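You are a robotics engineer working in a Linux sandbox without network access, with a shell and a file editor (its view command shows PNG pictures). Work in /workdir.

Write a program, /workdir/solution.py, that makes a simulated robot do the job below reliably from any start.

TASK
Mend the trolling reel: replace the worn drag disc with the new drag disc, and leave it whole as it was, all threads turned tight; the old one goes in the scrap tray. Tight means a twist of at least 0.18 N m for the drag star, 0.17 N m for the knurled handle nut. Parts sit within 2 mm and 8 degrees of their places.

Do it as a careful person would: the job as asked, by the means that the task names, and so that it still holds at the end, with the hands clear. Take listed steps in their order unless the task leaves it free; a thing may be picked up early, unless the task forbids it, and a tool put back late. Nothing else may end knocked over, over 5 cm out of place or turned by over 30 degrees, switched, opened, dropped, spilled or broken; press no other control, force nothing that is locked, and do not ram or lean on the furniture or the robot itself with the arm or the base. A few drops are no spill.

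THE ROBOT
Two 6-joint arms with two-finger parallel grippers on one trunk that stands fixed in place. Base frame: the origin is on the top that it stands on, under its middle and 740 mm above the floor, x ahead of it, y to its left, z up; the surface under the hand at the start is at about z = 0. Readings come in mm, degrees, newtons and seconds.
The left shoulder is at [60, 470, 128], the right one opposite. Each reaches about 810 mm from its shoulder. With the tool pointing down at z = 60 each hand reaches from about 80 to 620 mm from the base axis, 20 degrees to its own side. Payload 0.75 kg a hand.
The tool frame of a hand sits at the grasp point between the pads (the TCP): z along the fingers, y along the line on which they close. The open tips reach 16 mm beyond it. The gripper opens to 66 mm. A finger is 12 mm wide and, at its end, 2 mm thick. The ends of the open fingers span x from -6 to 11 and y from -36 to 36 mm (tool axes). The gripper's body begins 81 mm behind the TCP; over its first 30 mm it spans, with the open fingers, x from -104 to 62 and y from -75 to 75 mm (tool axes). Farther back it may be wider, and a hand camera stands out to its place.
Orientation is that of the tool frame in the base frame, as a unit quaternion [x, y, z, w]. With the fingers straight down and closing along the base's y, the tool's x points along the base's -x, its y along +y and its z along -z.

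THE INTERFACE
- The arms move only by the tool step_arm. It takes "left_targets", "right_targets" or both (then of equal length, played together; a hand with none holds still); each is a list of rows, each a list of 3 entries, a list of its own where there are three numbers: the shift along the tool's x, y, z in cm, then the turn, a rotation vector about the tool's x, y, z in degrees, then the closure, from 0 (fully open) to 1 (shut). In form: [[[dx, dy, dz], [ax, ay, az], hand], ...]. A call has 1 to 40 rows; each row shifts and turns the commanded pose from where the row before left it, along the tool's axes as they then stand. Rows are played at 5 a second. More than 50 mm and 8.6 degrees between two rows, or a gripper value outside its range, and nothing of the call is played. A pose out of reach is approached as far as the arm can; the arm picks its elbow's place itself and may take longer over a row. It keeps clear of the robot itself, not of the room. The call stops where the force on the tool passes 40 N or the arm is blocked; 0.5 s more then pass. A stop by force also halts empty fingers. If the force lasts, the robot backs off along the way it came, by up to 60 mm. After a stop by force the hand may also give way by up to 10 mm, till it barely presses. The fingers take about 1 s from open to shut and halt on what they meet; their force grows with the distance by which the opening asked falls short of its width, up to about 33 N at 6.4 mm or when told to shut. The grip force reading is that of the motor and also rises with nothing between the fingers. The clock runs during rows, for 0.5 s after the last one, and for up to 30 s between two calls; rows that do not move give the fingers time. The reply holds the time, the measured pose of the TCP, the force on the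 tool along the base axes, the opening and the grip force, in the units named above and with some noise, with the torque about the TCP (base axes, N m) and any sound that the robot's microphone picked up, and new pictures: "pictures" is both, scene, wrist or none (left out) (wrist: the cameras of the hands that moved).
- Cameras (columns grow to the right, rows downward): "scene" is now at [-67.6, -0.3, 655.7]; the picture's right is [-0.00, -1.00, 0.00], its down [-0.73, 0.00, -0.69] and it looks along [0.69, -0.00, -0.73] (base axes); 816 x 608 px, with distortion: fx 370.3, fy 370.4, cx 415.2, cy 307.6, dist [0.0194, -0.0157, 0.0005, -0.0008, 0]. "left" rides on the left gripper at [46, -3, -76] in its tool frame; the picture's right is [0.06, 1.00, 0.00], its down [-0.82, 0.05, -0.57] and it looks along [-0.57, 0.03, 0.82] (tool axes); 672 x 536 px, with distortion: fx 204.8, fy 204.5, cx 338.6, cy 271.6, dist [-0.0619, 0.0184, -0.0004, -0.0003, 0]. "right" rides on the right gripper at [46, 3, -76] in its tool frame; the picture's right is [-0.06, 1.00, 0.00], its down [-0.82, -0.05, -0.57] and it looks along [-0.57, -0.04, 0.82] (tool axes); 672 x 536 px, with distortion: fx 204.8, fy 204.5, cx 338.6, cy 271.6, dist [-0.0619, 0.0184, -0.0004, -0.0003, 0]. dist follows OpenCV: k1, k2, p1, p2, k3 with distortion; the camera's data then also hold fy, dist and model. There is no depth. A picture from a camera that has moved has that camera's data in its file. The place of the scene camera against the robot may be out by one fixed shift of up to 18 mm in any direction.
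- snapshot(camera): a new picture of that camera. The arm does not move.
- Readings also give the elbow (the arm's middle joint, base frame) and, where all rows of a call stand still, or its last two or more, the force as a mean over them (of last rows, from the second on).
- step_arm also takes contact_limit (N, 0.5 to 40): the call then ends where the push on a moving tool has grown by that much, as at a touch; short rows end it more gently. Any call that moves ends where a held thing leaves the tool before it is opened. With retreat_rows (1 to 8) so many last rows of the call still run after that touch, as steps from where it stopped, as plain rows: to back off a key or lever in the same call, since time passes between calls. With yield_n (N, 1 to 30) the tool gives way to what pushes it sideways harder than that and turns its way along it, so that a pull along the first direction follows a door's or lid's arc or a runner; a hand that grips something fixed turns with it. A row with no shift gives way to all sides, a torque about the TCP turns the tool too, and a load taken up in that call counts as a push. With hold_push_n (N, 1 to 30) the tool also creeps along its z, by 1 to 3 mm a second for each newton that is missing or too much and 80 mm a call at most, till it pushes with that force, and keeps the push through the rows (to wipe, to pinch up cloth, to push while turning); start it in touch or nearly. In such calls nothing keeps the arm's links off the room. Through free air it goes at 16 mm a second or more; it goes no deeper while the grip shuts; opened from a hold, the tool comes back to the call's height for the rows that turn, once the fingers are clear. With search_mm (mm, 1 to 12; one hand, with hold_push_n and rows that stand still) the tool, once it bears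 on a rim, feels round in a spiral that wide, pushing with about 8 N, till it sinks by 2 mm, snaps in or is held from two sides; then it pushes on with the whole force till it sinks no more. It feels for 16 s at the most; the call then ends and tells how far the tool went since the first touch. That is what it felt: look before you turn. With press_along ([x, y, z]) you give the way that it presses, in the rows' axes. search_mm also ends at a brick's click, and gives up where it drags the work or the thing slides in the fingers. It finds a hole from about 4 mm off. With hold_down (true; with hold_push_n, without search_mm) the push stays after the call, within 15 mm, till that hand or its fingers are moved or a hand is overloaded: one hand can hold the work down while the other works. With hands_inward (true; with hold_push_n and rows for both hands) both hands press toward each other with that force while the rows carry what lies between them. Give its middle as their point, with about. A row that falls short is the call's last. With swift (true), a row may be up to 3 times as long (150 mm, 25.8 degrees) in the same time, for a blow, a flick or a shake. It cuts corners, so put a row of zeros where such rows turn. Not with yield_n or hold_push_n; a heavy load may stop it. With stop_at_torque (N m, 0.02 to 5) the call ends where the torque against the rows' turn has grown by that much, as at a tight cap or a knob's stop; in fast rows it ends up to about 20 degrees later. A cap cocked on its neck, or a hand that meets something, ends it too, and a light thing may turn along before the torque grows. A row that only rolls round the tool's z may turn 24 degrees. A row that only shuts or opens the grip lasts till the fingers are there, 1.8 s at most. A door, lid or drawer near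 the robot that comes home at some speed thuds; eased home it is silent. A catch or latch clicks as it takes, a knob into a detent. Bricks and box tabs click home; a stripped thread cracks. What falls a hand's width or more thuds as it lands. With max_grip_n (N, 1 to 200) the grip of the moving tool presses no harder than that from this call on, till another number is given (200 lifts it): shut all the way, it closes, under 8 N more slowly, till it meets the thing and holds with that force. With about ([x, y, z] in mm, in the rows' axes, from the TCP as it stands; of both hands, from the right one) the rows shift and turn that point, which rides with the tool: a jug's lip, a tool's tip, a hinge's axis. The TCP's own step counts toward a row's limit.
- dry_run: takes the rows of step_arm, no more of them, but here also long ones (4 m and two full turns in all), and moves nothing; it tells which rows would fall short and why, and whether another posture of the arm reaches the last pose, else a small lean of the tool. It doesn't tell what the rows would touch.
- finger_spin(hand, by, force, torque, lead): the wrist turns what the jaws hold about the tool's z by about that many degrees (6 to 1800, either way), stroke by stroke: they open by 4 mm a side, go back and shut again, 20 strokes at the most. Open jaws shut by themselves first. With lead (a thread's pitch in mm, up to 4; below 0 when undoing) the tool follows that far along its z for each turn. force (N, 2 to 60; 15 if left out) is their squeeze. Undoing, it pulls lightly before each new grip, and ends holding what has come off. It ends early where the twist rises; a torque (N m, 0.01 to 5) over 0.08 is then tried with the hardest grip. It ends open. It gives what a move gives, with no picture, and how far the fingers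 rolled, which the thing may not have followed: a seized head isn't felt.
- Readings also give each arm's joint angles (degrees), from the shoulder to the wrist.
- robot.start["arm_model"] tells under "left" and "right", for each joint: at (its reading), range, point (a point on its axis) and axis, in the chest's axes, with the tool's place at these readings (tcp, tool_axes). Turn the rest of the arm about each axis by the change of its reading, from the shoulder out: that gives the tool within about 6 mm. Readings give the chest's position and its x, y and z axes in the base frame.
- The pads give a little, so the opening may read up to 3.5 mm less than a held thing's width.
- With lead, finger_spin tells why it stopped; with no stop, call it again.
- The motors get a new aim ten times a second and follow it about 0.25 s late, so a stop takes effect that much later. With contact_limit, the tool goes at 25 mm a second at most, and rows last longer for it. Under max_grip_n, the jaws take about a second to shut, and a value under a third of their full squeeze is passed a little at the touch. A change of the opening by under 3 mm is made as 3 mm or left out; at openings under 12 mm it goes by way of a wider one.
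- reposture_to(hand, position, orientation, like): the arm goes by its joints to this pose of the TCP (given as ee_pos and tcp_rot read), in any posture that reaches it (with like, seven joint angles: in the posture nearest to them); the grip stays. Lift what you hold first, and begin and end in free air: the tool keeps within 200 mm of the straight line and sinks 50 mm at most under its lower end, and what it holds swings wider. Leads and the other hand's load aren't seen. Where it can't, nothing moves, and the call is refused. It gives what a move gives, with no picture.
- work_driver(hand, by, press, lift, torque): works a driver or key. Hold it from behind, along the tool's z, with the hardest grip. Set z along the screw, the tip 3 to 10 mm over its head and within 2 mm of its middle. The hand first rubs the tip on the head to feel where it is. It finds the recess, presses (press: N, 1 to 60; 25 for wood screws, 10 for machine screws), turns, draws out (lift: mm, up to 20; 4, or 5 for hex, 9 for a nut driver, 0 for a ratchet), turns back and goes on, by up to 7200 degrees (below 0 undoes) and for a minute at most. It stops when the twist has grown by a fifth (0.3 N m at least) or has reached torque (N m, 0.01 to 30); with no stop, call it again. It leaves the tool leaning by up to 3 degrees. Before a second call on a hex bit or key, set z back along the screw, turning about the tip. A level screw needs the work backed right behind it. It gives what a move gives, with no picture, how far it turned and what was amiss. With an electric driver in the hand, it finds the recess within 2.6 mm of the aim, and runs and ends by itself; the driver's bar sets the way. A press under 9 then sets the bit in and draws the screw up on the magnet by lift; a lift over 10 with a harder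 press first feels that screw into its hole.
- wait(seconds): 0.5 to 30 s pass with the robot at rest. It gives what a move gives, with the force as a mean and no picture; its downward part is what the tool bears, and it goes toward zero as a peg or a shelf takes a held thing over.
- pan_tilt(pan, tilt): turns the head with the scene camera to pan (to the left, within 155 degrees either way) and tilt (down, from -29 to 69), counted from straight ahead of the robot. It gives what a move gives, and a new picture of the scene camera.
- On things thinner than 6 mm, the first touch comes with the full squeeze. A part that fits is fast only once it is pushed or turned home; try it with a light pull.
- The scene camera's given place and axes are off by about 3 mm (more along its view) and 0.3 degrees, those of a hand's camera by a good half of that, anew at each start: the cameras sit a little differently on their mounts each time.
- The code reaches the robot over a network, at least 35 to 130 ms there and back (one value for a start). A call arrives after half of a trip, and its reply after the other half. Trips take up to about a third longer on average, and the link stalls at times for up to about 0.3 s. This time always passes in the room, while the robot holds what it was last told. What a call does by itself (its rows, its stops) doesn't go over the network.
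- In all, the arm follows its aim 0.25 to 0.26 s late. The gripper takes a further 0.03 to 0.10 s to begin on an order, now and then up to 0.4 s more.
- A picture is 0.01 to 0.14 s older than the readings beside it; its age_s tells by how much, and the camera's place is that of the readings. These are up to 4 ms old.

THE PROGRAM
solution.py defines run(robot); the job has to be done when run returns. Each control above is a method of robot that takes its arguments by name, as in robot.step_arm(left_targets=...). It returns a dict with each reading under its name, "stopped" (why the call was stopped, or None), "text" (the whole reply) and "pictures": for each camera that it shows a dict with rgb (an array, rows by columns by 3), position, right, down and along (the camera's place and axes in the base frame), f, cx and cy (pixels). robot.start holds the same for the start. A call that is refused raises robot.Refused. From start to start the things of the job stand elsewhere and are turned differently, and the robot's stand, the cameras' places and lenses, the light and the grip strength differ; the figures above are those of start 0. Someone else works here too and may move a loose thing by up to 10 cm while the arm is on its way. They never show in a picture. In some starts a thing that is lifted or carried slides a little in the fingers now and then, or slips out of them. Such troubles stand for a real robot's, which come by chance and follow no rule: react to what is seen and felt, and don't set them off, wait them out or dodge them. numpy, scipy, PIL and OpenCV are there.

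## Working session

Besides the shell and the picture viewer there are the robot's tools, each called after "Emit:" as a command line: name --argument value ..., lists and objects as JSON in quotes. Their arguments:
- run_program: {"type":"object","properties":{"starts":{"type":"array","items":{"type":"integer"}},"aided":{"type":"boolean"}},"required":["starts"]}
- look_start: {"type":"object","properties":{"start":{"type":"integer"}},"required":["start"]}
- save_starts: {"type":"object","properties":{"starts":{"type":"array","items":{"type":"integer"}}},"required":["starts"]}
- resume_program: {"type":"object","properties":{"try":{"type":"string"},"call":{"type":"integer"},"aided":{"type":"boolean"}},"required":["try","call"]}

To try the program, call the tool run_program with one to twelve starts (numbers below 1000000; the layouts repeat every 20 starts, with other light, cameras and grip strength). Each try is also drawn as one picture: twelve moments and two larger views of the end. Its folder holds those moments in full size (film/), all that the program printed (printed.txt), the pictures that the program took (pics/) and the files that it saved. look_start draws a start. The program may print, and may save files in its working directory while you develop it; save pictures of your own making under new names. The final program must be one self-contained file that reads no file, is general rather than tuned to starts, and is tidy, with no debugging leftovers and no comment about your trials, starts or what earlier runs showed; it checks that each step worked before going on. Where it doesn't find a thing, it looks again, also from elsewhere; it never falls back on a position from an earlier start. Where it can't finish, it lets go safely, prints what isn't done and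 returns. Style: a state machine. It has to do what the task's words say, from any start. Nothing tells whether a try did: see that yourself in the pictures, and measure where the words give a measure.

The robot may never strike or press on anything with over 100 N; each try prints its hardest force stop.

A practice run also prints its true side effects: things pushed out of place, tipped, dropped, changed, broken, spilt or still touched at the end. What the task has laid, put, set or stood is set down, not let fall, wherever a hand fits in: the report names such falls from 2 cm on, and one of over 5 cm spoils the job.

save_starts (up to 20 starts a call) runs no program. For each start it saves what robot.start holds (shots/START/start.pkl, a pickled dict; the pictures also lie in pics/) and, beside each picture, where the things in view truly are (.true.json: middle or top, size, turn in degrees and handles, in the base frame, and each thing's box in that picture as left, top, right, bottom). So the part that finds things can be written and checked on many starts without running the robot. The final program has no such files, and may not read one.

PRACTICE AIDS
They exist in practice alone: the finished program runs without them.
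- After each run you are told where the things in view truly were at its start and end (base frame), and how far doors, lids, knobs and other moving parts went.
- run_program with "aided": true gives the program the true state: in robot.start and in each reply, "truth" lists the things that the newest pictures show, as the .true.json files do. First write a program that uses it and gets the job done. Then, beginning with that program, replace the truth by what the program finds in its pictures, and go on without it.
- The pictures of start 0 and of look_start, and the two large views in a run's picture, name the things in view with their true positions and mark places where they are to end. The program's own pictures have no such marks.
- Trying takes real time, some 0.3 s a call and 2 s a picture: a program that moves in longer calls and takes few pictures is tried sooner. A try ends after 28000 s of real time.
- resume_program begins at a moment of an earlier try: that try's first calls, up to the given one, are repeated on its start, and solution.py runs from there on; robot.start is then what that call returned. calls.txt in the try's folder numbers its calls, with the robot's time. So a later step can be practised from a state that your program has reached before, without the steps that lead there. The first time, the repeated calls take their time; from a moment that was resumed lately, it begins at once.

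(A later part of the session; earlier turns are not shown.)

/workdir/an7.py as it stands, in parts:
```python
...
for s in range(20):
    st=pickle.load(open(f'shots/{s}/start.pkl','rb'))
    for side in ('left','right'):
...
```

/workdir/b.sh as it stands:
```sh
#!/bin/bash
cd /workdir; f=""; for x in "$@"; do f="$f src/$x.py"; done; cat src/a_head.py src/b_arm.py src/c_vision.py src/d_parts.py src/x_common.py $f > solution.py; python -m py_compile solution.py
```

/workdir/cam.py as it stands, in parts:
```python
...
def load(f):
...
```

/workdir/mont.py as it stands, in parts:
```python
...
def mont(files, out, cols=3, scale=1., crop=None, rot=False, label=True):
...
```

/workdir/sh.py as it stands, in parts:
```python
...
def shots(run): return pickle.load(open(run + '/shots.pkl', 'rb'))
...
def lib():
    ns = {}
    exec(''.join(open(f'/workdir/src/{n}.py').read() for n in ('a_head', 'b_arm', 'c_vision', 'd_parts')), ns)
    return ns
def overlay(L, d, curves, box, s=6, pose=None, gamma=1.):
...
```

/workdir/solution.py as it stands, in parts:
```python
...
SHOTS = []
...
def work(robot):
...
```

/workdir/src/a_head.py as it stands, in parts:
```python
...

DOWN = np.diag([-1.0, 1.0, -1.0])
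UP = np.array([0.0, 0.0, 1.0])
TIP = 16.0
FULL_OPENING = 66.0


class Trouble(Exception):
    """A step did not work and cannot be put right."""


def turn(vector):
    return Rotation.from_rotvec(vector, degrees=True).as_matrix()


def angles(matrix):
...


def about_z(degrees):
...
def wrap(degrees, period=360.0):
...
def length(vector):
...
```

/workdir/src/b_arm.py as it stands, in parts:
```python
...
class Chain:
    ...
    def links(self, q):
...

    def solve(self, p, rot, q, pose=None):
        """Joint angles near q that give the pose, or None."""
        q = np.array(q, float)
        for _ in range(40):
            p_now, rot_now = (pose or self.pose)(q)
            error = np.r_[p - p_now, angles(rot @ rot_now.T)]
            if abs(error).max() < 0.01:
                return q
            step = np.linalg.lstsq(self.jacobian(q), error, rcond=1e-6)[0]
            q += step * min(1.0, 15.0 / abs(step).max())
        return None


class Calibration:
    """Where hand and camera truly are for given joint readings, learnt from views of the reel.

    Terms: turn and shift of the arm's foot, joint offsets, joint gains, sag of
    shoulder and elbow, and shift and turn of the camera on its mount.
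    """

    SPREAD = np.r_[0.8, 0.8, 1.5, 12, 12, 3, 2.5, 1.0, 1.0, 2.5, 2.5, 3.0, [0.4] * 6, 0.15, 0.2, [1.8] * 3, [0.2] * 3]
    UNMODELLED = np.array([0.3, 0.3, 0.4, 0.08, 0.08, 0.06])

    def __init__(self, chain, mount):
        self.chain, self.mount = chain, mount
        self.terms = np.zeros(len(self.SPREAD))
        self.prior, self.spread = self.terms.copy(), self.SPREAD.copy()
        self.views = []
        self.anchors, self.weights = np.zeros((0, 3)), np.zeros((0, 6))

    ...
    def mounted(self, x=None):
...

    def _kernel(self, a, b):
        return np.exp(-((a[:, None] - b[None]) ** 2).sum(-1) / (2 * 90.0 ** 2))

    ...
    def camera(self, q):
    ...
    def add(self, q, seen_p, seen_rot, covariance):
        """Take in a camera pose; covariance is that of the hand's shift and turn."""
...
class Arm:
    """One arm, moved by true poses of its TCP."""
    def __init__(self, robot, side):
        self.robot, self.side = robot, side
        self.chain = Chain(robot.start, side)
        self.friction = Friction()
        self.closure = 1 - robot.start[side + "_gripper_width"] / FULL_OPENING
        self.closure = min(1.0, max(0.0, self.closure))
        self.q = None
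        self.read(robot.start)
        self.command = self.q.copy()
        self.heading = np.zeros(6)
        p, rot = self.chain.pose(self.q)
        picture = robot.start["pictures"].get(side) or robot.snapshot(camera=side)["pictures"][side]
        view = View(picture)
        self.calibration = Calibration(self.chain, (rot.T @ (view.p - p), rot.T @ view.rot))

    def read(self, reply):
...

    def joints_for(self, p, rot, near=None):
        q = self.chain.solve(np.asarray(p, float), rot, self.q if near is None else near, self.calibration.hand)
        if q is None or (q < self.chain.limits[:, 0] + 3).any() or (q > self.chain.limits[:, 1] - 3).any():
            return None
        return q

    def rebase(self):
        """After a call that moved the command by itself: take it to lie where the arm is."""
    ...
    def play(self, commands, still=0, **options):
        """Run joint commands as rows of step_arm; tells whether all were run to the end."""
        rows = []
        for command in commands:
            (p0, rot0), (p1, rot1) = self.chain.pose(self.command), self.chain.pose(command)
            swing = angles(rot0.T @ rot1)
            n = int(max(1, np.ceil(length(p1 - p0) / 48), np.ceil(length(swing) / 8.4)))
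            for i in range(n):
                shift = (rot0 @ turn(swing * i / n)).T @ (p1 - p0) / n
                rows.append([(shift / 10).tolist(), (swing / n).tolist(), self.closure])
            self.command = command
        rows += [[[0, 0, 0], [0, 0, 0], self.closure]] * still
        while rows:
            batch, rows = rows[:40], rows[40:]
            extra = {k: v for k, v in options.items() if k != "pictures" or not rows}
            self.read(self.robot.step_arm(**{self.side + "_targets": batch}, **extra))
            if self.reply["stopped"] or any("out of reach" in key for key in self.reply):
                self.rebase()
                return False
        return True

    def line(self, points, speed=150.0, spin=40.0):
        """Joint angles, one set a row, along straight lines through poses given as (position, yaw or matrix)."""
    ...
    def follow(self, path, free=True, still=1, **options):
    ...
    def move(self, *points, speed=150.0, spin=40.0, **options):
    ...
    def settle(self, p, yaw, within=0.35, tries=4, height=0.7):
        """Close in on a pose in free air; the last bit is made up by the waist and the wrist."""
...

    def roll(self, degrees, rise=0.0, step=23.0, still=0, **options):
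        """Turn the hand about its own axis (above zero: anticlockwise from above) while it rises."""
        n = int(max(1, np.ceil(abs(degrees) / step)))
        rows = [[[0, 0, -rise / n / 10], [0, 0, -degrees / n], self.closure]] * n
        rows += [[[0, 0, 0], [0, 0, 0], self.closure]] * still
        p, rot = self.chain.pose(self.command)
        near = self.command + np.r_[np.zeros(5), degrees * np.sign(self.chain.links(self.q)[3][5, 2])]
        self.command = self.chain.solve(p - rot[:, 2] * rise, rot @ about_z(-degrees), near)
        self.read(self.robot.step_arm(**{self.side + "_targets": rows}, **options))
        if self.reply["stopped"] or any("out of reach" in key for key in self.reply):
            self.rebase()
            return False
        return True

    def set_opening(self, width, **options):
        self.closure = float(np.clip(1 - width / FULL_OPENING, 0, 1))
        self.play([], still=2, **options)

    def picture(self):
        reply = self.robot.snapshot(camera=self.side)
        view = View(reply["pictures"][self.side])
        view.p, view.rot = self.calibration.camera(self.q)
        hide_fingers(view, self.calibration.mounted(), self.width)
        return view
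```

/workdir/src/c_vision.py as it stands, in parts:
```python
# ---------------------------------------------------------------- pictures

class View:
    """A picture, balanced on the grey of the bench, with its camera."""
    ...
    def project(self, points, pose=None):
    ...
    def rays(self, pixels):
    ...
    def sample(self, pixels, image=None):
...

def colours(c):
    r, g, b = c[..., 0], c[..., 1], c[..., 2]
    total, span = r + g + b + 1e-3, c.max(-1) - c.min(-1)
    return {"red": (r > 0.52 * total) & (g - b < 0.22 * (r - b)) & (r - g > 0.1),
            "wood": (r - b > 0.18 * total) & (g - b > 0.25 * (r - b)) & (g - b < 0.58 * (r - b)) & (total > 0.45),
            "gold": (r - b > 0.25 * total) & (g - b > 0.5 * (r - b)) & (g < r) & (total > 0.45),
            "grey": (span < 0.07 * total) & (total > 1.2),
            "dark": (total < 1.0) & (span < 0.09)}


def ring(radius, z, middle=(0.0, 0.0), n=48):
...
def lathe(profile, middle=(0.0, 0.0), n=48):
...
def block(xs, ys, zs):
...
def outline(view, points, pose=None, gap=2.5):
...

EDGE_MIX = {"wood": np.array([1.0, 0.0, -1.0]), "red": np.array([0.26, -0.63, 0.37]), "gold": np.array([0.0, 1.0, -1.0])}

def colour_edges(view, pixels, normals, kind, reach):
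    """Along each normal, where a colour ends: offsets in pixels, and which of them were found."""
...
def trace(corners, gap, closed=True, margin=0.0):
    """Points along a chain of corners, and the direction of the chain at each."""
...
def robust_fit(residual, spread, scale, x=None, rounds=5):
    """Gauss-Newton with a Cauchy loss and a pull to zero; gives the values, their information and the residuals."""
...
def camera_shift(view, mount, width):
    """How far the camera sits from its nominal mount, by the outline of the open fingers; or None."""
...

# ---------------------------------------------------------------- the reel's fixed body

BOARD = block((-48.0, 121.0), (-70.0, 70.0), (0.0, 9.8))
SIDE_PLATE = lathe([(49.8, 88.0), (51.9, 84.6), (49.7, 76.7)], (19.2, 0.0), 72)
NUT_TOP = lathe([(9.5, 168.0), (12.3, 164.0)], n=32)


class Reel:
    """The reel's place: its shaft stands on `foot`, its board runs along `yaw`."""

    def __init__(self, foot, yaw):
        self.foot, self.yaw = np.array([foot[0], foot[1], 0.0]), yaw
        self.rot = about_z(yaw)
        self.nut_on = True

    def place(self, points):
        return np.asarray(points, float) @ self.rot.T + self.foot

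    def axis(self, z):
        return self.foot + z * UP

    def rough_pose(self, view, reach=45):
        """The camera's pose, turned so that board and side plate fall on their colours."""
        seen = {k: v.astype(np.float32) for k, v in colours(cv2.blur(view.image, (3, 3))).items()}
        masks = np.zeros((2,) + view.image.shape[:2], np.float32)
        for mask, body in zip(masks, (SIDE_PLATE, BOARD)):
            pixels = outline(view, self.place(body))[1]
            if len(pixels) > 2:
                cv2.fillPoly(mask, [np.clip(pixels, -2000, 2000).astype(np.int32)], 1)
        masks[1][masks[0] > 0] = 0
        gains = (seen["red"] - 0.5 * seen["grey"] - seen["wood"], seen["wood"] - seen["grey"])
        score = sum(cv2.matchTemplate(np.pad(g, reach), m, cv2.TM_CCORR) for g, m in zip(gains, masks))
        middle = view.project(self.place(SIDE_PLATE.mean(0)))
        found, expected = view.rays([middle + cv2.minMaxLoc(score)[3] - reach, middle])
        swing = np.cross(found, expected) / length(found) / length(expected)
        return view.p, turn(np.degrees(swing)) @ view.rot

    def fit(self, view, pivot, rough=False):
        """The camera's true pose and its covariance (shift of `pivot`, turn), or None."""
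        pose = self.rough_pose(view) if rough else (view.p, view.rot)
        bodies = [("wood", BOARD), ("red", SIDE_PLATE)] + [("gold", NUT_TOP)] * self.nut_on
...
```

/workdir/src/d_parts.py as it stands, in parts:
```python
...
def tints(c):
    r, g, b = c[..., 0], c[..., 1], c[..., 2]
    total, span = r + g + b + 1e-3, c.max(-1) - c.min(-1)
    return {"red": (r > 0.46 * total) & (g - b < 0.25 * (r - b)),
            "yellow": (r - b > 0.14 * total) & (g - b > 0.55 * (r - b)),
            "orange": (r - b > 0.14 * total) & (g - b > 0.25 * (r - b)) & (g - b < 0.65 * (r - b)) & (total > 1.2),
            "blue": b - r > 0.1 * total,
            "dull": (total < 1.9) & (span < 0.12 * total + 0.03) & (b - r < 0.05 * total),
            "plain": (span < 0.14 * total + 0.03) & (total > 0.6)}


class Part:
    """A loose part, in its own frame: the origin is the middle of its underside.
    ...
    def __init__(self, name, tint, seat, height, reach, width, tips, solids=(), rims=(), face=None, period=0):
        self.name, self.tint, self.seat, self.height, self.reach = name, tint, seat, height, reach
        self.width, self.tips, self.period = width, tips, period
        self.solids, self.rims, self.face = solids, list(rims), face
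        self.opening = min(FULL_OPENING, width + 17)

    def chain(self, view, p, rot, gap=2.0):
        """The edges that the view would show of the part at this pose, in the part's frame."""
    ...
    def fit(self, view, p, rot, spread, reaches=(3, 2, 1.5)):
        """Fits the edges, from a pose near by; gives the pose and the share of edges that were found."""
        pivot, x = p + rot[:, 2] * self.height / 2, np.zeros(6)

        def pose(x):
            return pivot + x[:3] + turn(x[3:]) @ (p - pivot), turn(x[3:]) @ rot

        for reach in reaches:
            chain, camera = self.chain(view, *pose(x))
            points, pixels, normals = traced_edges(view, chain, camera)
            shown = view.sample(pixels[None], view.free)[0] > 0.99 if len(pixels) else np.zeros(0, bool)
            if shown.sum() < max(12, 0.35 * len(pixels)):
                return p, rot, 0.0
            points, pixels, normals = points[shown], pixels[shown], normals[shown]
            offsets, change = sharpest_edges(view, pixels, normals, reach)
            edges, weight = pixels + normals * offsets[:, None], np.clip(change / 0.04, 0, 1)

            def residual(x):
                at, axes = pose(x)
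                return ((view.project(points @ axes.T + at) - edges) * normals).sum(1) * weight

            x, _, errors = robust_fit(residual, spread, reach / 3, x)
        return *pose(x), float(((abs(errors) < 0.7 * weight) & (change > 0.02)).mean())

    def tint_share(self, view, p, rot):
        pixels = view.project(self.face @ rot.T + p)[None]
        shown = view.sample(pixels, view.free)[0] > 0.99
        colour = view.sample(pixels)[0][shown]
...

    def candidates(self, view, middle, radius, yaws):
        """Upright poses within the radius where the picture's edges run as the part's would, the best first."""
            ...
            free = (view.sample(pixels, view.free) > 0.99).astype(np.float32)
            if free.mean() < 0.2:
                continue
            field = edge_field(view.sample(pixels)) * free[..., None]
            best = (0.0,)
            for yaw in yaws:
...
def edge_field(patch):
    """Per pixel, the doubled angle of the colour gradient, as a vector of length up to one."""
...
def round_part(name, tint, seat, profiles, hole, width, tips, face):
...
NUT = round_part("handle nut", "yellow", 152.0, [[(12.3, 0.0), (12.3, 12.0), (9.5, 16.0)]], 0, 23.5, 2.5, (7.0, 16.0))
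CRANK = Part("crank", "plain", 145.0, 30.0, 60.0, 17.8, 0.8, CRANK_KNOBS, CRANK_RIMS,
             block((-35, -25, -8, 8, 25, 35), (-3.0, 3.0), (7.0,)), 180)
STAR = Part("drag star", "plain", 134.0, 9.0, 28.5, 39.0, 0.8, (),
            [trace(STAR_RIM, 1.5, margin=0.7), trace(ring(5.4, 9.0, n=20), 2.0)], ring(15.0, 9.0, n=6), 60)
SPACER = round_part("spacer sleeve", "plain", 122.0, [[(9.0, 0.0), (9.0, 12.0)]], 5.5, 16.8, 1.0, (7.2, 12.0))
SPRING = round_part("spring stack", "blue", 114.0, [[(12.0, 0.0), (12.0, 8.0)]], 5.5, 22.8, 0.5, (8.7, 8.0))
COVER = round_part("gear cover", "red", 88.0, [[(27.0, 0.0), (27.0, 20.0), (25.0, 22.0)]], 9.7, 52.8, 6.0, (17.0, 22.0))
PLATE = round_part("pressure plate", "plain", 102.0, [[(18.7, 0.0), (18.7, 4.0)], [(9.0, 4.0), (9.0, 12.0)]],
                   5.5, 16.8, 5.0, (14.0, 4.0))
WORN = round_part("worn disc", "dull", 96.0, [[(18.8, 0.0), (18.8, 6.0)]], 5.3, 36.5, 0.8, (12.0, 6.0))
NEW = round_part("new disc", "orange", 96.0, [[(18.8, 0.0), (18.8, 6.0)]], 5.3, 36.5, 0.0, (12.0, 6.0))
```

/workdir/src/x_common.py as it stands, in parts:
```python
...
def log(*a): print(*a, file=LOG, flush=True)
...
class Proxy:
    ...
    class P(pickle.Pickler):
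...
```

```bash
cd /workdir && python - <<'E'
s=open('src/c_vision.py').read()
i=s.index("# ---------------------------------------------------------------- the reel's fixed body")
s=s[:i]+'''# ---------------------------------------------------------------- the reel's fixed body

CAGE = np.array([19.6, 0.0])
BOARD = block((-48.3, 121.0), (-70.3, 70.3), (0.0, 9.7))
SIDE_PLATE = lathe([(50.0, 88.0), (52.1, 84.3)], CAGE, 72)
PLATE_FOOT = ring(52.1, 75.3, CAGE, 72)
SHAFT_TOP = 160.0
KNOB_TOP = 175.0


def wall_angle(points, camera):
    """How steeply the camera looks at the side plate's wall at these points; at a glancing angle it looks grey."""
    outward, sight = points[:, :2] - CAGE, camera - points
    sine = (outward * sight[:, :2]).sum(1) / np.linalg.norm(outward, axis=1) / np.linalg.norm(sight, axis=1)
    return np.degrees(np.arcsin(sine))


class Reel:
    """The reel's place: its shaft stands on `foot`, its board runs along `yaw`."""

    def __init__(self, foot, yaw):
        self.foot, self.yaw = np.array([foot[0], foot[1], 0.0]), yaw
        self.rot = about_z(yaw)

    @classmethod
    def find(cls, view):
        """The reel as a picture from afar shows it, by its red side plate and its wooden board; or None."""
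        seen = {k: v.astype(np.float32) for k, v in colours(view.image).items()}
        grid = np.stack([*np.meshgrid(np.arange(60, 560, 2.0), np.arange(-500, 500, 2.0)), np.full((500, 250), 86.0)], -1)
        radii = 2 * np.hypot(*np.mgrid[-36:37, -36:37])
        stamp = (radii < 52).astype(np.float32) - ((radii > 58) & (radii < 70))
        red = cv2.filter2D(view.sample(view.project(grid), seen["red"]), -1, stamp / (stamp > 0).sum())
        _, share, _, (column, row) = cv2.minMaxLoc(red)
        if share < 0.3:
            return None
        top = block(np.arange(-58, 132, 4.0), np.arange(-80, 81, 4.0), (10.0,))
        inside = (abs(top[:, 0] - 36.4) < 84.7) & (abs(top[:, 1]) < 70.3)
        wood = seen["wood"] - seen["grey"]

        def score(reel):
            on_board = view.sample(view.project(reel.place(top))[None], wood)[0] @ np.where(inside, 1.0, -1.0)
            return on_board + 40 * view.sample(view.project(reel.place(ring(6.0, 165.0)))[None], seen["gold"]).mean()

        def placed(x):
            return cls(grid[row, column, :2] + x[:2] - about_z(x[2])[:2, :2] @ CAGE, wrap(x[2]))

        best = max((np.array([0.0, 0.0, yaw]) for yaw in range(0, 360, 5)), key=lambda x: score(placed(x)))
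        for step in (2.0, 2.0, 2.0, 1.0, 1.0):
            best = max((best + x for x in block(*[(0, -step, step)] * 3)), key=lambda x: score(placed(x)))
        return placed(best)

    def place(self, points):
        return np.asarray(points, float) @ self.rot.T + self.foot

    def axis(self, z):
        return self.foot + z * UP

    def bodies(self, camera):
        red_wall = PLATE_FOOT[wall_angle(PLATE_FOOT, (camera - self.foot) @ self.rot) > 18]
        return {"red": self.place(np.vstack([SIDE_PLATE, red_wall])), "wood": self.place(BOARD)}

    def rough_pose(self, view, reach=45):
        """The camera's pose, turned so that board and side plate fall on their colours."""
        seen = {k: v * view.free for k, v in colours(cv2.blur(view.image, (3, 3))).items()}
        masks = np.zeros((2,) + view.image.shape[:2], np.float32)
        for mask, body in zip(masks, self.bodies(view.p).values()):
            pixels = outline(view, body)[1]
            if len(pixels) > 2:
                cv2.fillPoly(mask, [np.clip(pixels, -2000, 2000).astype(np.int32)], 1)
        masks[1][masks[0] > 0] = 0
        gains = (seen["red"] - 0.5 * seen["grey"] - seen["wood"], seen["wood"] - seen["grey"])
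        score = sum(cv2.matchTemplate(np.pad(g, reach), m, cv2.TM_CCORR) for g, m in zip(gains, masks))
        middle = view.project(self.place(SIDE_PLATE.mean(0)))
        found, expected = view.rays([middle + cv2.minMaxLoc(score)[3] - reach, middle])
        swing = np.cross(found, expected) / length(found) / length(expected)
        return view.p, turn(np.degrees(swing)) @ view.rot

    def fit(self, view, pivot, rough=False):
        """The camera's true pose and its covariance (shift of `pivot`, turn), or None."""
        pose = self.rough_pose(view) if rough else (view.p, view.rot)
        for reach in (8, 6, 4, 2, 2) if rough else (4, 2, 2):
            found = []
            for kind, body in self.bodies(pose[0]).items():
                points, pixels, normals = outline(view, body, pose)
                if len(points) == 0:
                    return None
                offsets, good = colour_edges(view, pixels, normals, kind, reach)
                good &= view.shows(pixels + normals * offsets[:, None])
                local = (points - self.foot) @ self.rot
                if kind == "wood":
                    good &= local[:, 0] < 75
                else:
                    good &= abs(wall_angle(local, (pose[0] - self.foot) @ self.rot) - 18) > 6
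                if good.sum() < 25:
                    return None
                found.append(np.c_[points, pixels + normals * offsets[:, None], normals][good])
            found = np.vstack(found)

            def shifted(x, p=pose[0], rot=pose[1]):
                return pivot + x[:3] + turn(x[3:]) @ (p - pivot), turn(x[3:]) @ rot

            def residual(x):
                return ((view.project(found[:, :3], shifted(x)) - found[:, 3:5]) * found[:, 5:]).sum(1)

            x, information, errors = robust_fit(residual, [10, 10, 10, 5, 5, 5], reach / 5)
            pose = shifted(x)
        if np.median(abs(errors)) > 0.4:
            return None
        covariance = np.linalg.inv(information + 1e-4 * np.eye(6)) + np.diag([0.1, 0.1, 0.15, 0.04, 0.04, 0.04]) ** 2
        return pose[0], pose[1], covariance


'''
s=s.replace('''

def colours(c):''','''
    def shows(self, pixels):
        """Which pixels lie in the picture and are not hidden by the gripper."""
        return self.sample(pixels[None], self.free)[0] > 0.99 if len(pixels) else np.zeros(0, bool)

    def hide(self, points):
        hull = cv2.convexHull(np.clip(self.project(points), -2000, 2000).astype(np.int32))
        cv2.fillConvexPoly(self.free, hull, 0)
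        cv2.polylines(self.free, [hull], True, 0, 6)

    def is_bare(self, points):
        """Whether the bench is plain at the points, as far as they are in sight, and the share of them in sight."""
        pixels = self.project(points)
        shown = self.shows(pixels)
        soft = cv2.GaussianBlur(self.image, (0, 0), 1.0)
        level = np.log(soft.mean(-1) + 0.05)
        slope = np.hypot(cv2.Sobel(level, -1, 1, 0), cv2.Sobel(level, -1, 0, 1)) / 8
        odd = (slope > 0.045) | (np.ptp(soft, axis=-1) > 0.2 * soft.mean(-1)) | (soft.max(-1) < 0.33)
        return (self.sample(pixels[None], odd.astype(np.float32))[0][shown] > 0.5).sum() < 4, shown.mean()


def colours(c):''',1)
s=s.replace(', "gold": np.array([0.0, 1.0, -1.0])}','}')
open('src/c_vision.py','w').write(s)
E
cat > an11.py <<'E'
from sh import *
import time, json
L=lib(); View=L['View']; np.set_printoptions(precision=1,suppress=True,linewidth=200)
for s in range(20):
    st=pickle.load(open(f'shots/{s}/start.pkl','rb')); v=View(st['pictures']['scene']); t=time.time()
    T=json.load(open(glob.glob(f'shots/{s}/pics/*scene*.true.json')[0])); T=T if isinstance(T,list) else T.get('things') or list(T.values())[0]
    c=[x for x in T if 'nut' in x['name']][0]['centre']
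    r=L['Reel'].find(v); print(s,(r.foot-c)[:2],r.yaw,'%.1f'%(time.time()-t),end=' | ')
    if s%4==3: print()
E
python an11.py; python -c "
from sh import *
L=lib(); View=L['View']; S=shots('runs/009_start0')
B=L['block']
def box(xs,ys,zs):
    return np.vstack([L['trace']([(xs[0],ys[0],z),(xs[1],ys[0],z),(xs[1],ys[1],z),(xs[0],ys[1],z)],3)[:,:3] for z in zs])+[300,200,0]
cur=[box((78,118),(-62,62),(60,))]
mont([overlay(L,S[19],cur,(290,220,440,340),4,None,.7),overlay(L,S[25],cur,(230,230,450,406),4*150/220,None,.7)],'v/a.png',2)
"
```

```text
0 [-3.6 16. ] 0.0 0.1 | 1 [4.4 5. ] 0.0 0.1 | 2 [ -3.6 -11. ] 0.0 0.1 | 3 [ 5.4 -9. ] 0.0 0.1 | 
4 [-12.6   9. ] 0.0 0.1 | 5 [-6.6 -7. ] 0.0 0.1 | 6 [-4.6 11. ] 0.0 0.1 | 7 [  2.4 -15. ] 0.0 0.1 | 
8 [-7.6 12. ] 0.0 0.1 | 9 [-2.6 11.7] 1.0 0.1 | 10 [-18.6   2. ] 0.0 0.1 | 11 [-0.6  7. ] 0.0 0.1 | 
12 [-13.6  13. ] 0.0 0.1 | 13 [ 0.4 -4. ] 0.0 0.1 | 14 [2.4 7. ] 0.0 0.1 | 15 [-1.6  1. ] 0.0 0.1 | 
16 [5.4 0. ] 0.0 0.1 | 17 [-4.6 -8. ] 0.0 0.1 | 18 [ -2.6 -12.3] 1.0 0.1 | 19 [-14.6  -8. ] 0.0 0.1 | 
```

View /workdir/v/a.png

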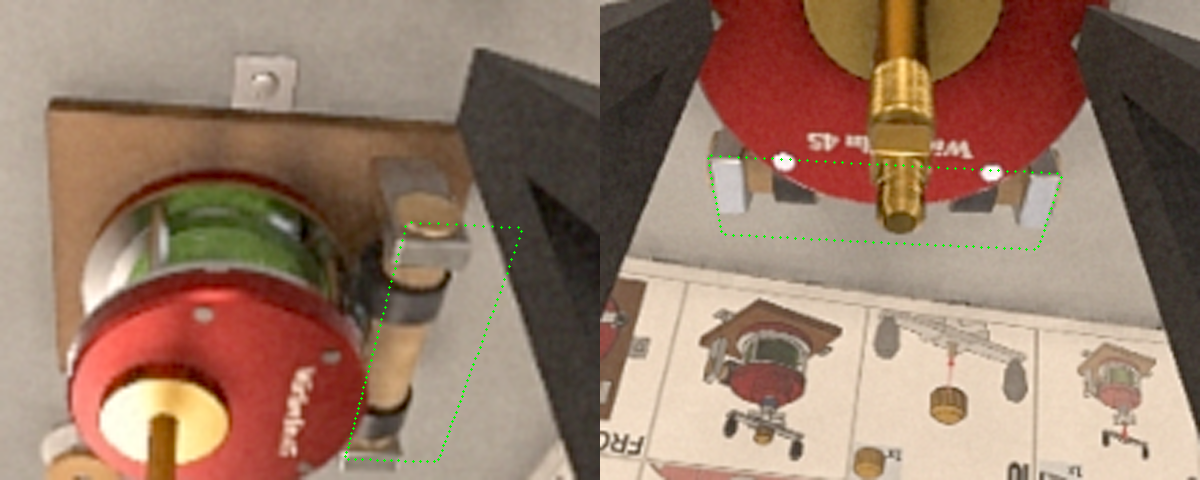

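```bash
cd /workdir && python -c "
from sh import *
L=lib(); np.set_printoptions(precision=1,suppress=True,linewidth=200)
st=pickle.load(open('shots/0/start.pkl','rb'))
for side in ('left','right'):
    c=L['Chain'](st,side); print(c.points,c.tcp,c.limits.T,c.home)
c=L['Chain'](st,'left')
for z in (17,60,120,205,240,324):
    row=[]; q=c.home
    for r in range(150,660,10):
        q2=c.solve(c.points[0]*[1,1,0]+[r*.6,-r*.8,z],L['DOWN'],q)
        if q2 is None: break
        q=q2; P=c.links(q)[2]; s=np.linalg.norm(P[3]-P[1])/(np.linalg.norm(P[2]-P[1])+np.linalg.norm(P[3]-P[2]))
        ok=((q>c.limits[:,0]+3)&(q<c.limits[:,1]-3)).all()
        if s>.9 or not ok: row.append('%d:%.3f%s'%(r,s,'' if ok else '!'))
    print(z,*row)
"
```

```text
[[ 60.  470.   80.1]
 [ 60.  470.  128.1]
 [ 72.7 460.6 433.6]
 [226.1 347.2 493.8]
 [302.7 290.5 523.9]
 [301.1 291.7 419.1]] [299.7 292.8 324.1] [[-175. -104.    2. -175. -105. -175.]
 [ 175.   70.  178.  175.  126.  175.]] [ 36.5  -8.3  80.8  -0.  108.6  36.4]
[[  60.  -470.    80.1]
 [  60.  -470.   128.1]
 [  18.5 -470.1  431.2]
 [ 208.7 -469.8  493.1]
 [ 303.8 -469.7  524. ]
 [ 302.  -469.7  419.3]] [ 300.5 -469.8  324.3] [[-175. -104.    2. -175. -105. -175.]
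 [ 175.   70.  178.  175.  126.  175.]] [  0.1 -19.   91.   -0.  109.   -0.4]
17 540:0.908 550:0.923 560:0.939 570:0.954 580:0.970 590:0.985
60 530:0.906 540:0.921 550:0.936 560:0.952 570:0.967 580:0.982 590:0.998
120 510:0.904 520:0.919 530:0.933 540:0.948 550:0.963 560:0.978 570:0.993
205 470:0.905 480:0.918 490:0.932 500:0.946 510:0.960 520:0.973 530:0.987
240 450:0.908 460:0.921 470:0.934 480:0.947 490:0.960 500:0.974 510:0.987
324 380:0.910 390:0.921 400:0.932 410:0.943 420:0.955 430:0.966 440:0.978 450:0.990
```

```bash
cd /workdir && python - <<'E'
s=open('src/a_head.py').read()
s=s.replace('''class Trouble(Exception):
    """A step did not work and cannot be put right."""
''','''class Trouble(Exception):
    """A step did not work."""


class Dropped(Exception):
    """The part has left the fingers."""
''')
open('src/a_head.py','w').write(s)

s=open('src/b_arm.py').read()
s=s.replace('''    def solve(self, p, rot, q, pose=None):''','''    def stretch(self, p):
        """How straight the arm is with the tool pointing down at p: 1 at the end of its reach."""
        shoulder, elbow, wrist = self.points[[1, 2, 4]]
        return length(p + UP * length(self.tcp - wrist) - shoulder) / (length(elbow - shoulder) + length(wrist - elbow))

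    def solve(self, p, rot, q, pose=None):''')
s=s.replace("SPREAD = np.r_[0.8, 0.8, 1.5, 12, 12, 3,","SPREAD = np.r_[0.8, 0.8, 2.0, 15, 15, 3,")
s=s.replace('''        self.views = []
''','''        self.views, self.shifts = [], []
''')
s=s.replace('''    def _kernel(self, a, b):''','''    def add_fingers(self, view, width):
        """Take in where a picture shows the open fingers, which tells how the camera sits."""
        shift = camera_shift(view, self.mount, width)
        if shift is not None:
            self.shifts.append(shift)
            self.prior[20:23] = self.terms[20:23] = np.median(self.shifts, axis=0)
            self.spread[20:23] = 0.25

    def _kernel(self, a, b):''')
s=s.replace('''        self.q = None
        self.read(robot.start)''','''        self.load = self.hold = None
        self.read(robot.start)''')
s=s.replace('''    def joints_for(self''','''    def within_reach(self, p, stretch=0.97):
        """The point itself, or the nearest at its height towards the arm's foot that the hand gets to."""
        p = np.array(p, float)
        toward = (self.chain.points[0] - p) * [1, 1, 0]
        while self.stretch(p) > stretch and p[2] < 450:
            p += 5 * toward / length(toward)
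        return p

    def stretch(self, p):
        return self.chain.stretch(np.asarray(p, float) + self.chain.pose(self.q)[0] - self.pose()[0])

    def yaw_range(self, p):
        """The least and the greatest yaw that the wrist's roll allows with the hand at p."""
        reach = p - self.chain.points[0]
        middle = np.degrees(np.arctan2(reach[1], reach[0]))
        return middle - 160.0, middle + 160.0

    def joints_for(self''')
s=s.replace('''            self.read(self.robot.step_arm(**{self.side + "_targets": batch}, **extra))
            if self.reply["stopped"] or any("out of reach" in key for key in self.reply):
                self.rebase()
                return False
        return True
''','''            if not self.step(batch, **extra):
                return False
        return True

    def step(self, rows, **options):
        self.read(self.robot.step_arm(**{self.side + "_targets": rows}, **options))
        done = not (self.reply["stopped"] or any("out of reach" in key for key in self.reply))
        if not done:
            self.rebase()
        if self.load and self.width < self.load.width - 4:
            raise Dropped
        return done
''')
s=s.replace('''            extra = {k: v for k, v in options.items() if k != "pictures" or not rows}
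''','').replace("self.step(batch, **extra)","self.step(batch, **options)")
old=s[s.index("    def roll(self"):s.index("    def set_opening")]
s=s.replace(old,'''    def roll(self, degrees, rise=0.0, pivot=0.0, step=23.0, still=0, **options):
        """Turn the hand (above zero: anticlockwise from above) about a point on its x axis while it rises."""
        n = int(max(1, np.ceil(abs(degrees) / step)))
        rows = [[[0, 0, -rise / n / 10], [0, 0, -degrees / n], self.closure]] * n
        rows += [[[0, 0, 0], [0, 0, 0], self.closure]] * still
        p, rot = self.chain.pose(self.command)
        turned = rot @ about_z(-degrees)
        near = self.command + np.r_[np.zeros(5), degrees * np.sign(self.chain.links(self.q)[3][5, 2])]
        self.command = self.chain.solve(p - rot[:, 2] * rise + (rot - turned)[:, 0] * pivot, turned, near)
        if pivot:
            options["about"] = [pivot, 0, 0]
        return self.step(rows, **options)

''')
s=s.replace('''    def picture(self):''','''    def held(self):
        """The pose of the part in the fingers."""
        p, rot = self.pose()
        return p + rot @ self.hold[0], rot @ self.hold[1]

    def picture(self):''')
open('src/b_arm.py','w').write(s)

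s=open('src/d_parts.py').read()
s=s.replace("shown = view.sample(pixels[None], view.free)[0] > 0.99 if len(pixels) else np.zeros(0, bool)","shown = view.shows(pixels)")
old=s[s.index("    def tint_share"):s.index("    def candidates")]
s=s.replace(old,'''    def has_tint(self, view, p, rot):
        pixels = view.project(self.face @ rot.T + p)
        return view.shows(pixels).any() and tints(view.sample(pixels[None])[0])[self.tint][view.shows(pixels)].mean() > 0.45

    def locate(self, view, middle, radius, yaw=None, spread=(10, 10, 1.0, 0.3, 0.3)):
        """The pose of the part, lying at the height of `middle` and within the radius of it; or None."""
        yaws = np.arange(0, self.period or 1, 5) if yaw is None or not self.period else yaw + np.arange(-15, 16, 5)
        best, found = self.proof, None
        for score, p, rot in self.candidates(view, middle, radius, yaws)[:4]:
            p, rot, share = self.fit(view, p, rot, [*spread, 8 if self.period else 0.01])
            if score + share > best and self.has_tint(view, p, rot):
                best, found = score + share, (p, rot)
        return found

    def body(self, p, rot):
        return np.vstack([*self.solids, *(rim[:, :3] for rim in self.rims)]) @ rot.T + p

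''')
s=s.replace('''            if free.mean() < 0.2:
                continue
            field = edge_field(view.sample(pixels)) * free[..., None]
''','''            patch = view.sample(pixels)
            if free.mean() < 0.2 or (tints(patch)[self.tint] * free).sum() * gap ** 2 < 0.4 * self.reach ** 2:
                continue
            field = edge_field(patch) * free[..., None]
''')
s=s.replace('''"yellow": (r - b > 0.14 * total) & (g - b > 0.55 * (r - b)),''','''"yellow": (r - b > 0.1 * total) & (g - b > 0.55 * (r - b)),''')
s=s.replace('''        self.opening = min(FULL_OPENING, width + 17)
''','''        self.opening = min(FULL_OPENING, width + 17)
        self.pad, self.turns, self.proof = 3.0, 0.0, 1.0 if period else 1.25
''')
s+='''
TRAY_RIM = np.vstack([ring(9.0, 22.0, (46 * x, 46 * y), 16)[4 * k:4 * k + 5 if k < 3 else None]
                      for k, (x, y) in enumerate(((1, 1), (-1, 1), (-1, -1), (1, -1)))])
TRAY = Part("scrap tray", "blue", 0.0, 22.0, 76.0, 0.0, 0.0, [np.vstack([TRAY_RIM, TRAY_RIM * [0.92, 0.92, 0]])], (),
            block((-50, 0, 50), (-50, 50), (20.0,)), 90)
STAND = round_part("stand", "plain", 0.0, [[(24.0, 0.0), (24.0, 16.0)]], 0, 0.0, 0.0, (22.0, 3.0))
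TRAY_FLOOR, STAND_TOP = 4.0, 16.0

NUT.pad, NUT.turns, NUT.opening = 0.5, 6.3, 37.0
STAR.turns, STAR.opening = 3.0, FULL_OPENING
ABOVE_THE_DISC = [PLATE, COVER, SPRING, SPACER, STAR, CRANK, NUT]


'''
open('src/d_parts.py','w').write(s)
E
cat > src/e_bench.py <<'E'
# ---------------------------------------------------------------- room to move

CRUISE = 205.0
FINGER_GIRTH = np.array([(-55, -25, 35, 42), (-40, -16, 25, 25), (-20, -10, 19, 10), (0, -6, 13, 5), (TIP, -3, 9, 2.5)])
GRIPPER_BODY = np.vstack([block(np.linspace(30, 66, 4), np.linspace(-25, 25, 4), (-60,)),
                          block(np.linspace(-104, 62, 11), np.linspace(-75, 75, 10), (-81,))])


def hand_shape(width):
    """Points on the underside of the hand, in the tool frame."""
    points = [GRIPPER_BODY]
    for z in np.linspace(-55, TIP, 10):
        back, front, thickness = (np.interp(z, FINGER_GIRTH[:, 0], FINGER_GIRTH[:, k]) for k in (1, 2, 3))
        sideways = width / 2 + np.array([0, thickness / 2, thickness])
        points.append(block(np.linspace(back, front, 3), np.r_[sideways, -sideways], (z,)))
    return np.vstack(points)


def heading(rot):
    return float(np.degrees(np.arctan2(rot[1, 0], rot[0, 0])))


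class Bench:
    """What is known of where things are: the reel, the parts on its shaft, and the things that lie about."""

    def __init__(self, reel):
        self.reel = reel
        self.fitted = [WORN] + ABOVE_THE_DISC
        self.lying = {}

    def obstacles(self, but=()):
        """Upright boxes with round corners: x, y, yaw, half length, half width, corner radius, height."""
        top = max([96.0] + [part.seat + part.height for part in self.fitted if part not in (CRANK, NUT)])
        boxes = [(36.5, 0, 85, 70.5, 0, 10), (36.5, 0, 12, 92, 0, 10), (*CAGE, 0, 0, 55, 88), (88, 0, 20, 64, 0, 66),
                 (0, 0, 0, 0, 29, top), (0, 0, 0, 0, 13, 168 if NUT in self.fitted else SHAFT_TOP)]
        boxes += [(0, 0, 0, 51, 12, KNOB_TOP)] * (CRANK in self.fitted)
        rows = [(*self.reel.place([x, y, 0])[:2], self.reel.yaw, *size) for x, y, *size in boxes]
        for part, (p, rot) in self.lying.items():
            size = {CRANK: (51, 0, 10), TRAY: (46, 46, 9)}.get(part, (0, 0, part.reach))
            rows += [(*p[:2], heading(rot), *size, part.body(p, rot)[:, 2].max())] * (part not in but)
        return np.array(rows + [(0, 0, 0, 0, 0, 65, 700), (60, 470, 0, 0, 0, 105, 40), (60, -470, 0, 0, 0, 105, 40)])

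    def clearance(self, points, but=()):
        boxes = self.obstacles(but)
        dx, dy = points[:, :1] - boxes[:, 0], points[:, 1:2] - boxes[:, 1]
        c, s = np.cos(np.radians(boxes[:, 2])), np.sin(np.radians(boxes[:, 2]))
        along, across = abs(c * dx + s * dy) - boxes[:, 3], abs(c * dy - s * dx) - boxes[:, 4]
        beside = np.hypot(np.maximum(along, 0), np.maximum(across, 0)) - boxes[:, 5]
        return float(np.maximum(beside, points[:, 2:] - boxes[:, 6]).min())

    def room(self, shape, p, yaw, but=()):
        return self.clearance(shape @ (about_z(yaw) @ DOWN).T + p, but)

    def room_along(self, shape, route):
        least = np.inf
        for (p0, yaw0), (p1, yaw1) in zip(route, route[1:]):
            n = int(max(length(p1 - p0) / 10, abs(yaw1 - yaw0) / 8)) + 2
            least = min([least] + [self.room(shape, p0 + f * (p1 - p0), yaw0 + f * (yaw1 - yaw0)) for f in np.linspace(0, 1, n)])
        return least


E
cat > src/f_job.py <<'E'
# ---------------------------------------------------------------- the job

EASY_REACH, FULL_REACH = 0.96, 0.988


def grip_point(part, p, yaw):
    """Where the TCP has to be for a grip on the part that lies at p."""
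    return p + (part.tips + TIP) * UP - part.pad * (about_z(yaw) @ DOWN)[:, 0]


class Job:
    """The state machine: each state is a method that returns the name of the next."""

    def __init__(self, robot):
        self.robot = robot
        self.arms = [Arm(robot, "left"), Arm(robot, "right")]
        self.main = self.helper = self.arm = self.bench = self.part = None
        self.scrapped = False
        self.hand_yaws = {}

    def run(self, state="survey"):
        while state:
            state = getattr(self, state)()

    # ------------------------------------------------------------ moving and looking

    def shape(self):
        arm = self.arm
        points = hand_shape(arm.width)
        return np.vstack([points, arm.load.body(*arm.hold)[::3]]) if arm.load else points

    def travel(self, goal, yaw):
        """Take the hand to the goal: straight where there is room, else over the top."""
        arm, shape, goal = self.arm, self.shape(), np.asarray(goal, float)
        start = arm.pose()[0], arm.yaw()
        needed = min(14.0, self.bench.room(shape, *start) - 1, self.bench.room(shape, goal, yaw) - 1)
        routes = [[(goal, yaw)]]
        for height in (70.0, 130.0, CRUISE, CRUISE + 25):
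            rise, over = (np.r_[p[:2], max(p[2], height)] for p in (start[0], goal))
            routes.append([(arm.within_reach(rise, 0.98), start[1]), (arm.within_reach(over, 0.98), yaw), (goal, yaw)])
        for route in routes:
            if self.bench.room_along(shape, [start] + route) >= needed:
                path = arm.line(route, spin=43.0)
                if path:
                    if not arm.follow(path):
                        raise Trouble("the %s hand was stopped on its way" % arm.side)
                    return
        raise Trouble("the %s hand finds no free way" % arm.side)

    def look(self, rough=False):
        """A picture from the hand; where it shows the reel well, the arm's calibration learns from it."""
        arm = self.arm
        view = arm.picture()
        if arm.width > FULL_OPENING - 1 and len(arm.calibration.shifts) < 7:
            arm.calibration.add_fingers(view, FULL_OPENING)
        free = view.free.copy()
        if arm.load:
            view.hide(arm.load.body(*arm.held()))
        seen = self.bench.reel.fit(view, arm.pose()[0], rough)
        if seen:
            arm.calibration.add(arm.q, *seen)
        view.p, view.rot = arm.calibration.camera(arm.q)
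        view.free = free
        return view

    def rest(self):
        side = np.sign(self.arm.chain.points[0, 1])
        goal = np.array([300.0, 450.0 * side, 280.0])
        if abs(self.arm.pose()[0][1] - goal[1]) > 40 or self.arm.pose()[0][2] < 240:
            self.travel(goal, 0.0)

    def use(self, arm):
        """Let this arm work; the other one makes room, and an arm that has not seen the reel yet calibrates on it."""
        if self.arm not in (None, arm):
            self.rest()
        self.arm = arm
        if not arm.calibration.views:
            self.calibrate()

    def calibrate(self):
        arm, reel = self.arm, self.bench.reel
        outward = (arm.chain.points[0] - reel.foot) * [1, 1, 0]
        outward /= length(outward)
        across, facing = np.cross(UP, outward), np.degrees(np.arctan2(-outward[1], -outward[0]))
        if arm is self.main:
            stops = [(0, 0, 245, 50), (0, 0, 220, -35), (100, -30, 220, 0), (80, 70, 235, 40), (-10, 70, 220, 60),
                     (0, 0, 215, 120), (150, 40, 180, 10)]
        else:
            stops = [(130, 0, 230, 0), (160, 60, 200, -20), (160, -70, 200, 25), (220, 0, 130, 0), (150, 0, 150, 0)]
        arm.set_opening(FULL_OPENING)
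        for out, aside, height, veer in stops:
            goal = arm.within_reach(reel.axis(height) + out * outward + aside * across)
            self.travel(goal, facing + veer)
            self.look(rough=len(arm.calibration.views) < 3)
        if len(arm.calibration.views) < 3:
            raise Trouble("the %s hand's camera does not make out the reel" % arm.side)

    def stance(self, arm, part, p, rot=None, limit=FULL_REACH, preferred=0.0):
        """The yaw at which the arm best takes or leaves the part at p, or None if there is none."""
        low, high = arm.yaw_range(p)
        if part.period and rot is not None:
            yaws = wrap(heading(rot), part.period) + np.arange(-360, 361, part.period)
        else:
            yaws = preferred + np.arange(-180, 181, 15)
        shape, options = hand_shape(part.opening), []
        for yaw in yaws[(yaws > low) & (yaws < high)]:
            goal = grip_point(part, p, yaw)
            if arm.stretch(goal + 15 * UP) < limit:
                room = self.bench.room(shape, goal, yaw, (part, STAND, TRAY) if p[2] > 2 else (part,))
                options += [(abs(yaw - preferred) + 20 * max(0.0, 12 - room), yaw)] * (room > 2)
        return min(options)[1] if options else None

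    def close_on(self, part, p, rot):
        """Shut the fingers on the part and check that they hold it."""
        arm = self.arm
        arm.set_opening(0)
        if abs(arm.width - part.width) > 2.5:
            arm.set_opening(part.opening)
            return False
        hand_p, hand_rot = arm.pose()
        arm.load, arm.hold = part, (hand_rot.T @ (p - hand_p) * [1, 0, 1], hand_rot.T @ rot)
        return True

    def let_go(self):
        part, self.arm.load = self.arm.load, None
        self.arm.set_opening(part.opening)

    def inspect_load(self, view):
        """Measure how the part sits in the fingers."""
        arm = self.arm
        p, rot = arm.held()
        found = arm.load.locate(view, p, 12, heading(rot), (5, 5, 2, 3, 3))
        if found:
            hand_p, hand_rot = arm.pose()
            arm.hold = hand_rot.T @ (found[0] - hand_p), hand_rot.T @ found[1]
        return found is not None

    def hand_for(self, p, yaw):
        """Where the TCP has to be for the held part to be at p."""
        return p - about_z(yaw) @ DOWN @ self.arm.hold[0]

    def lower(self, p, yaw, speed=20.0):
        """Lower the held part towards p until it bears; gives how far above p it then is."""
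        arm = self.arm
        goal = self.hand_for(p, yaw)
        for below in (1.5, 4.0, 6.5):
            free = arm.move((goal - below * UP, yaw), speed=speed, free=False, contact_limit=13)
            above = arm.pose()[0][2] - goal[2]
            if not free or above + below > 2.0:
                break
        return above

    def ease(self, yaw):
        """Take the push off what the hand bears on."""
        self.arm.move((self.arm.pose()[0] + 0.3 * UP, yaw), free=False)

    # ------------------------------------------------------------ states

    def survey(self):
        views = [View(self.robot.start["pictures"]["scene"])]
        reel = Reel.find(views[0])
        for pan, tilt in ((0, 55), (30, 55), (-30, 55)):
            if reel is None:
                views.append(View(self.robot.pan_tilt(pan=pan, tilt=tilt)["pictures"]["scene"]))
                reel = Reel.find(views[-1])
        if reel is None:
            raise Trouble("the reel is not to be seen")
        self.bench = Bench(reel)
        self.main, self.helper = self.arms if reel.foot[1] > 0 else self.arms[::-1]
        self.arm = self.helper
        self.rest()
        view = View(self.robot.pan_tilt(pan=0, tilt=60)["pictures"]["scene"])
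        for part, level in ((NEW, STAND_TOP), (TRAY, 0.0)):
            found = part.locate(view, np.array([300.0, 0.0, level]), 420)
            if found is None:
                raise Trouble("the %s is not to be seen" % part.name)
            self.bench.lying[part] = found
        self.bench.lying[STAND] = self.bench.lying[NEW][0] * [1, 1, 0], np.eye(3)
        self.use(self.main)
        return "decide"

    def decide(self):
        fitted, wanted = self.bench.fitted, [NEW] + ABOVE_THE_DISC
        if fitted != wanted[:len(fitted)]:
            self.part = fitted[-1]
            return "take_off"
        if not self.scrapped:
            self.part = WORN
            return "fetch"
        if fitted != wanted:
            self.part = wanted[len(fitted)]
            return "fetch"
        return "finish"

    def take_off(self):
        self.use(self.main)
        arm, part, reel = self.arm, self.part, self.bench.reel
        seat, rot = reel.axis(part.seat), about_z(reel.yaw - 90)
        yaw = {NUT: -30.0, CRANK: wrap(reel.yaw - 90, 180), STAR: wrap(reel.yaw - 90, 60)}.get(part, 0.0)
        arm.set_opening(part.opening)
        self.travel(grip_point(part, seat, yaw) * [1, 1, 0] + CRUISE * UP, yaw)
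        self.look()
        if part.turns:
            seat, rot = self.undo(seat, rot)
            yaw = arm.yaw()
        else:
            self.reach_down(grip_point(part, seat, yaw), yaw)
            if not self.close_on(part, seat, rot):
                raise Trouble("the fingers do not close on the %s" % part.name)
        arm.move((self.hand_for(reel.axis(SHAFT_TOP + 16), yaw), yaw), speed=60, free=False)
        self.bench.fitted.pop()
        return "route"

    def reach_down(self, goal, yaw):
        arm = self.arm
        arm.move((goal + 6 * UP, yaw), speed=80)
        arm.settle(goal + 6 * UP, yaw)
        self.look()
        arm.move((goal, yaw), speed=30)
        arm.settle(goal, yaw)

    def undo(self, p, rot):
        """Turn the threaded part until a light pull lifts it; gives its pose then."""
        arm, part = self.arm, self.part
        low, high = arm.yaw_range(p)
        for stroke in range(int(part.turns * 2) + 4):
            yaw = low + (heading(rot) - low) % part.period if part.period else low
            goal = grip_point(part, p, yaw)
            if stroke == 0:
                arm.move((goal * [1, 1, 0] + CRUISE * UP, yaw), spin=43)
                self.reach_down(goal, yaw)
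            else:
                arm.roll(yaw - arm.yaw(), pivot=part.pad * bool(part.period))
                arm.settle(goal, yaw, 0.5, 2, 1.0)
            if not self.close_on(part, p, rot):
                raise Trouble("the fingers do not close on the %s" % part.name)
            sweep = high - yaw
            arm.roll(sweep, sweep / 360, part.pad * bool(part.period))
            p, rot = p + sweep / 360 * UP, about_z(sweep) @ rot
            if self.comes_away():
                return p, rot
            self.let_go()
        raise Trouble("the %s does not come off its thread" % part.name)

    def comes_away(self):
        """Pull lightly on the held part; if it stays, the hand is put back."""
        arm = self.arm
        p, yaw = arm.pose()[0], arm.yaw()
        for pull, rise in ((3.5, 1.8), (7.0, 4.5)):
            arm.move((p + pull * UP, yaw), free=False, still=2)
            if arm.pose()[0][2] - p[2] < rise:
                arm.move((p, yaw), free=False)
                return False
        return True

    def route(self):
        """Where the part in the hand goes next."""
        arm, part, fitted = self.arm, self.part, self.bench.fitted
        if part is WORN:
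            return "scrap" if self.scrapper() is arm else "hand_over"
        if self.scrapped and fitted + [part] == ([NEW] + ABOVE_THE_DISC)[:len(fitted) + 1]:
            return "put_on" if arm is self.main else "hand_over"
        return "park"

    def scrapper(self):
        tray = self.bench.lying[TRAY][0] + 40 * UP
        return self.main if self.main.stretch(tray) < max(EASY_REACH, self.helper.stretch(tray)) else self.helper

    def park(self):
        reel = self.bench.reel
        side = np.sign(self.main.chain.points[0, 1])
        spots = [np.array([x, reel.foot[1] + side * y, 0.0]) for x in range(200, 351, 10) for y in range(150, 361, 10)]
        spots.sort(key=lambda p: length(p - reel.foot) + abs(p[0] - 260) / 2)
        return self.set_aside(spots, [self.arm])

    def hand_over(self):
        spots = [np.array([x, y, 0.0]) for x in range(150, 401, 10) for y in range(-130, 131, 10)]
        spots.sort(key=lambda p: max(arm.chain.stretch(p + 30 * UP) for arm in self.arms) + 0.002 * max(0, 200 - p[0]))
        return self.set_aside(spots, self.arms)

    def set_aside(self, spots, arms):
        """Set the part down on the first of the spots that is bare and where the arms have room to take it."""
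        arm, part, bench = self.arm, self.part, self.bench
        for margin in (24.0, 8.0):
            taken = []
            for spot in spots:
                if any(length(spot - other) < 30 for other in taken):
                    continue
                outline = np.vstack([part.body(spot, np.eye(3))[::3] * [1, 1, 0], spot])
                if bench.clearance(outline) < margin:
                    continue
                yaws = [self.stance(other, part, spot, np.eye(3) if part.period else None) for other in arms]
                if None in yaws:
                    continue
                yaw = yaws[arms.index(arm)]
                if bench.room(hand_shape(part.opening), grip_point(part, spot, yaw), yaw) < margin / 2:
                    continue
                self.travel(arm.within_reach(self.hand_for(spot + 70 * UP, yaw), 0.98), yaw)
                view = self.look()
                self.inspect_load(view)
                view.hide(part.body(*arm.held()))
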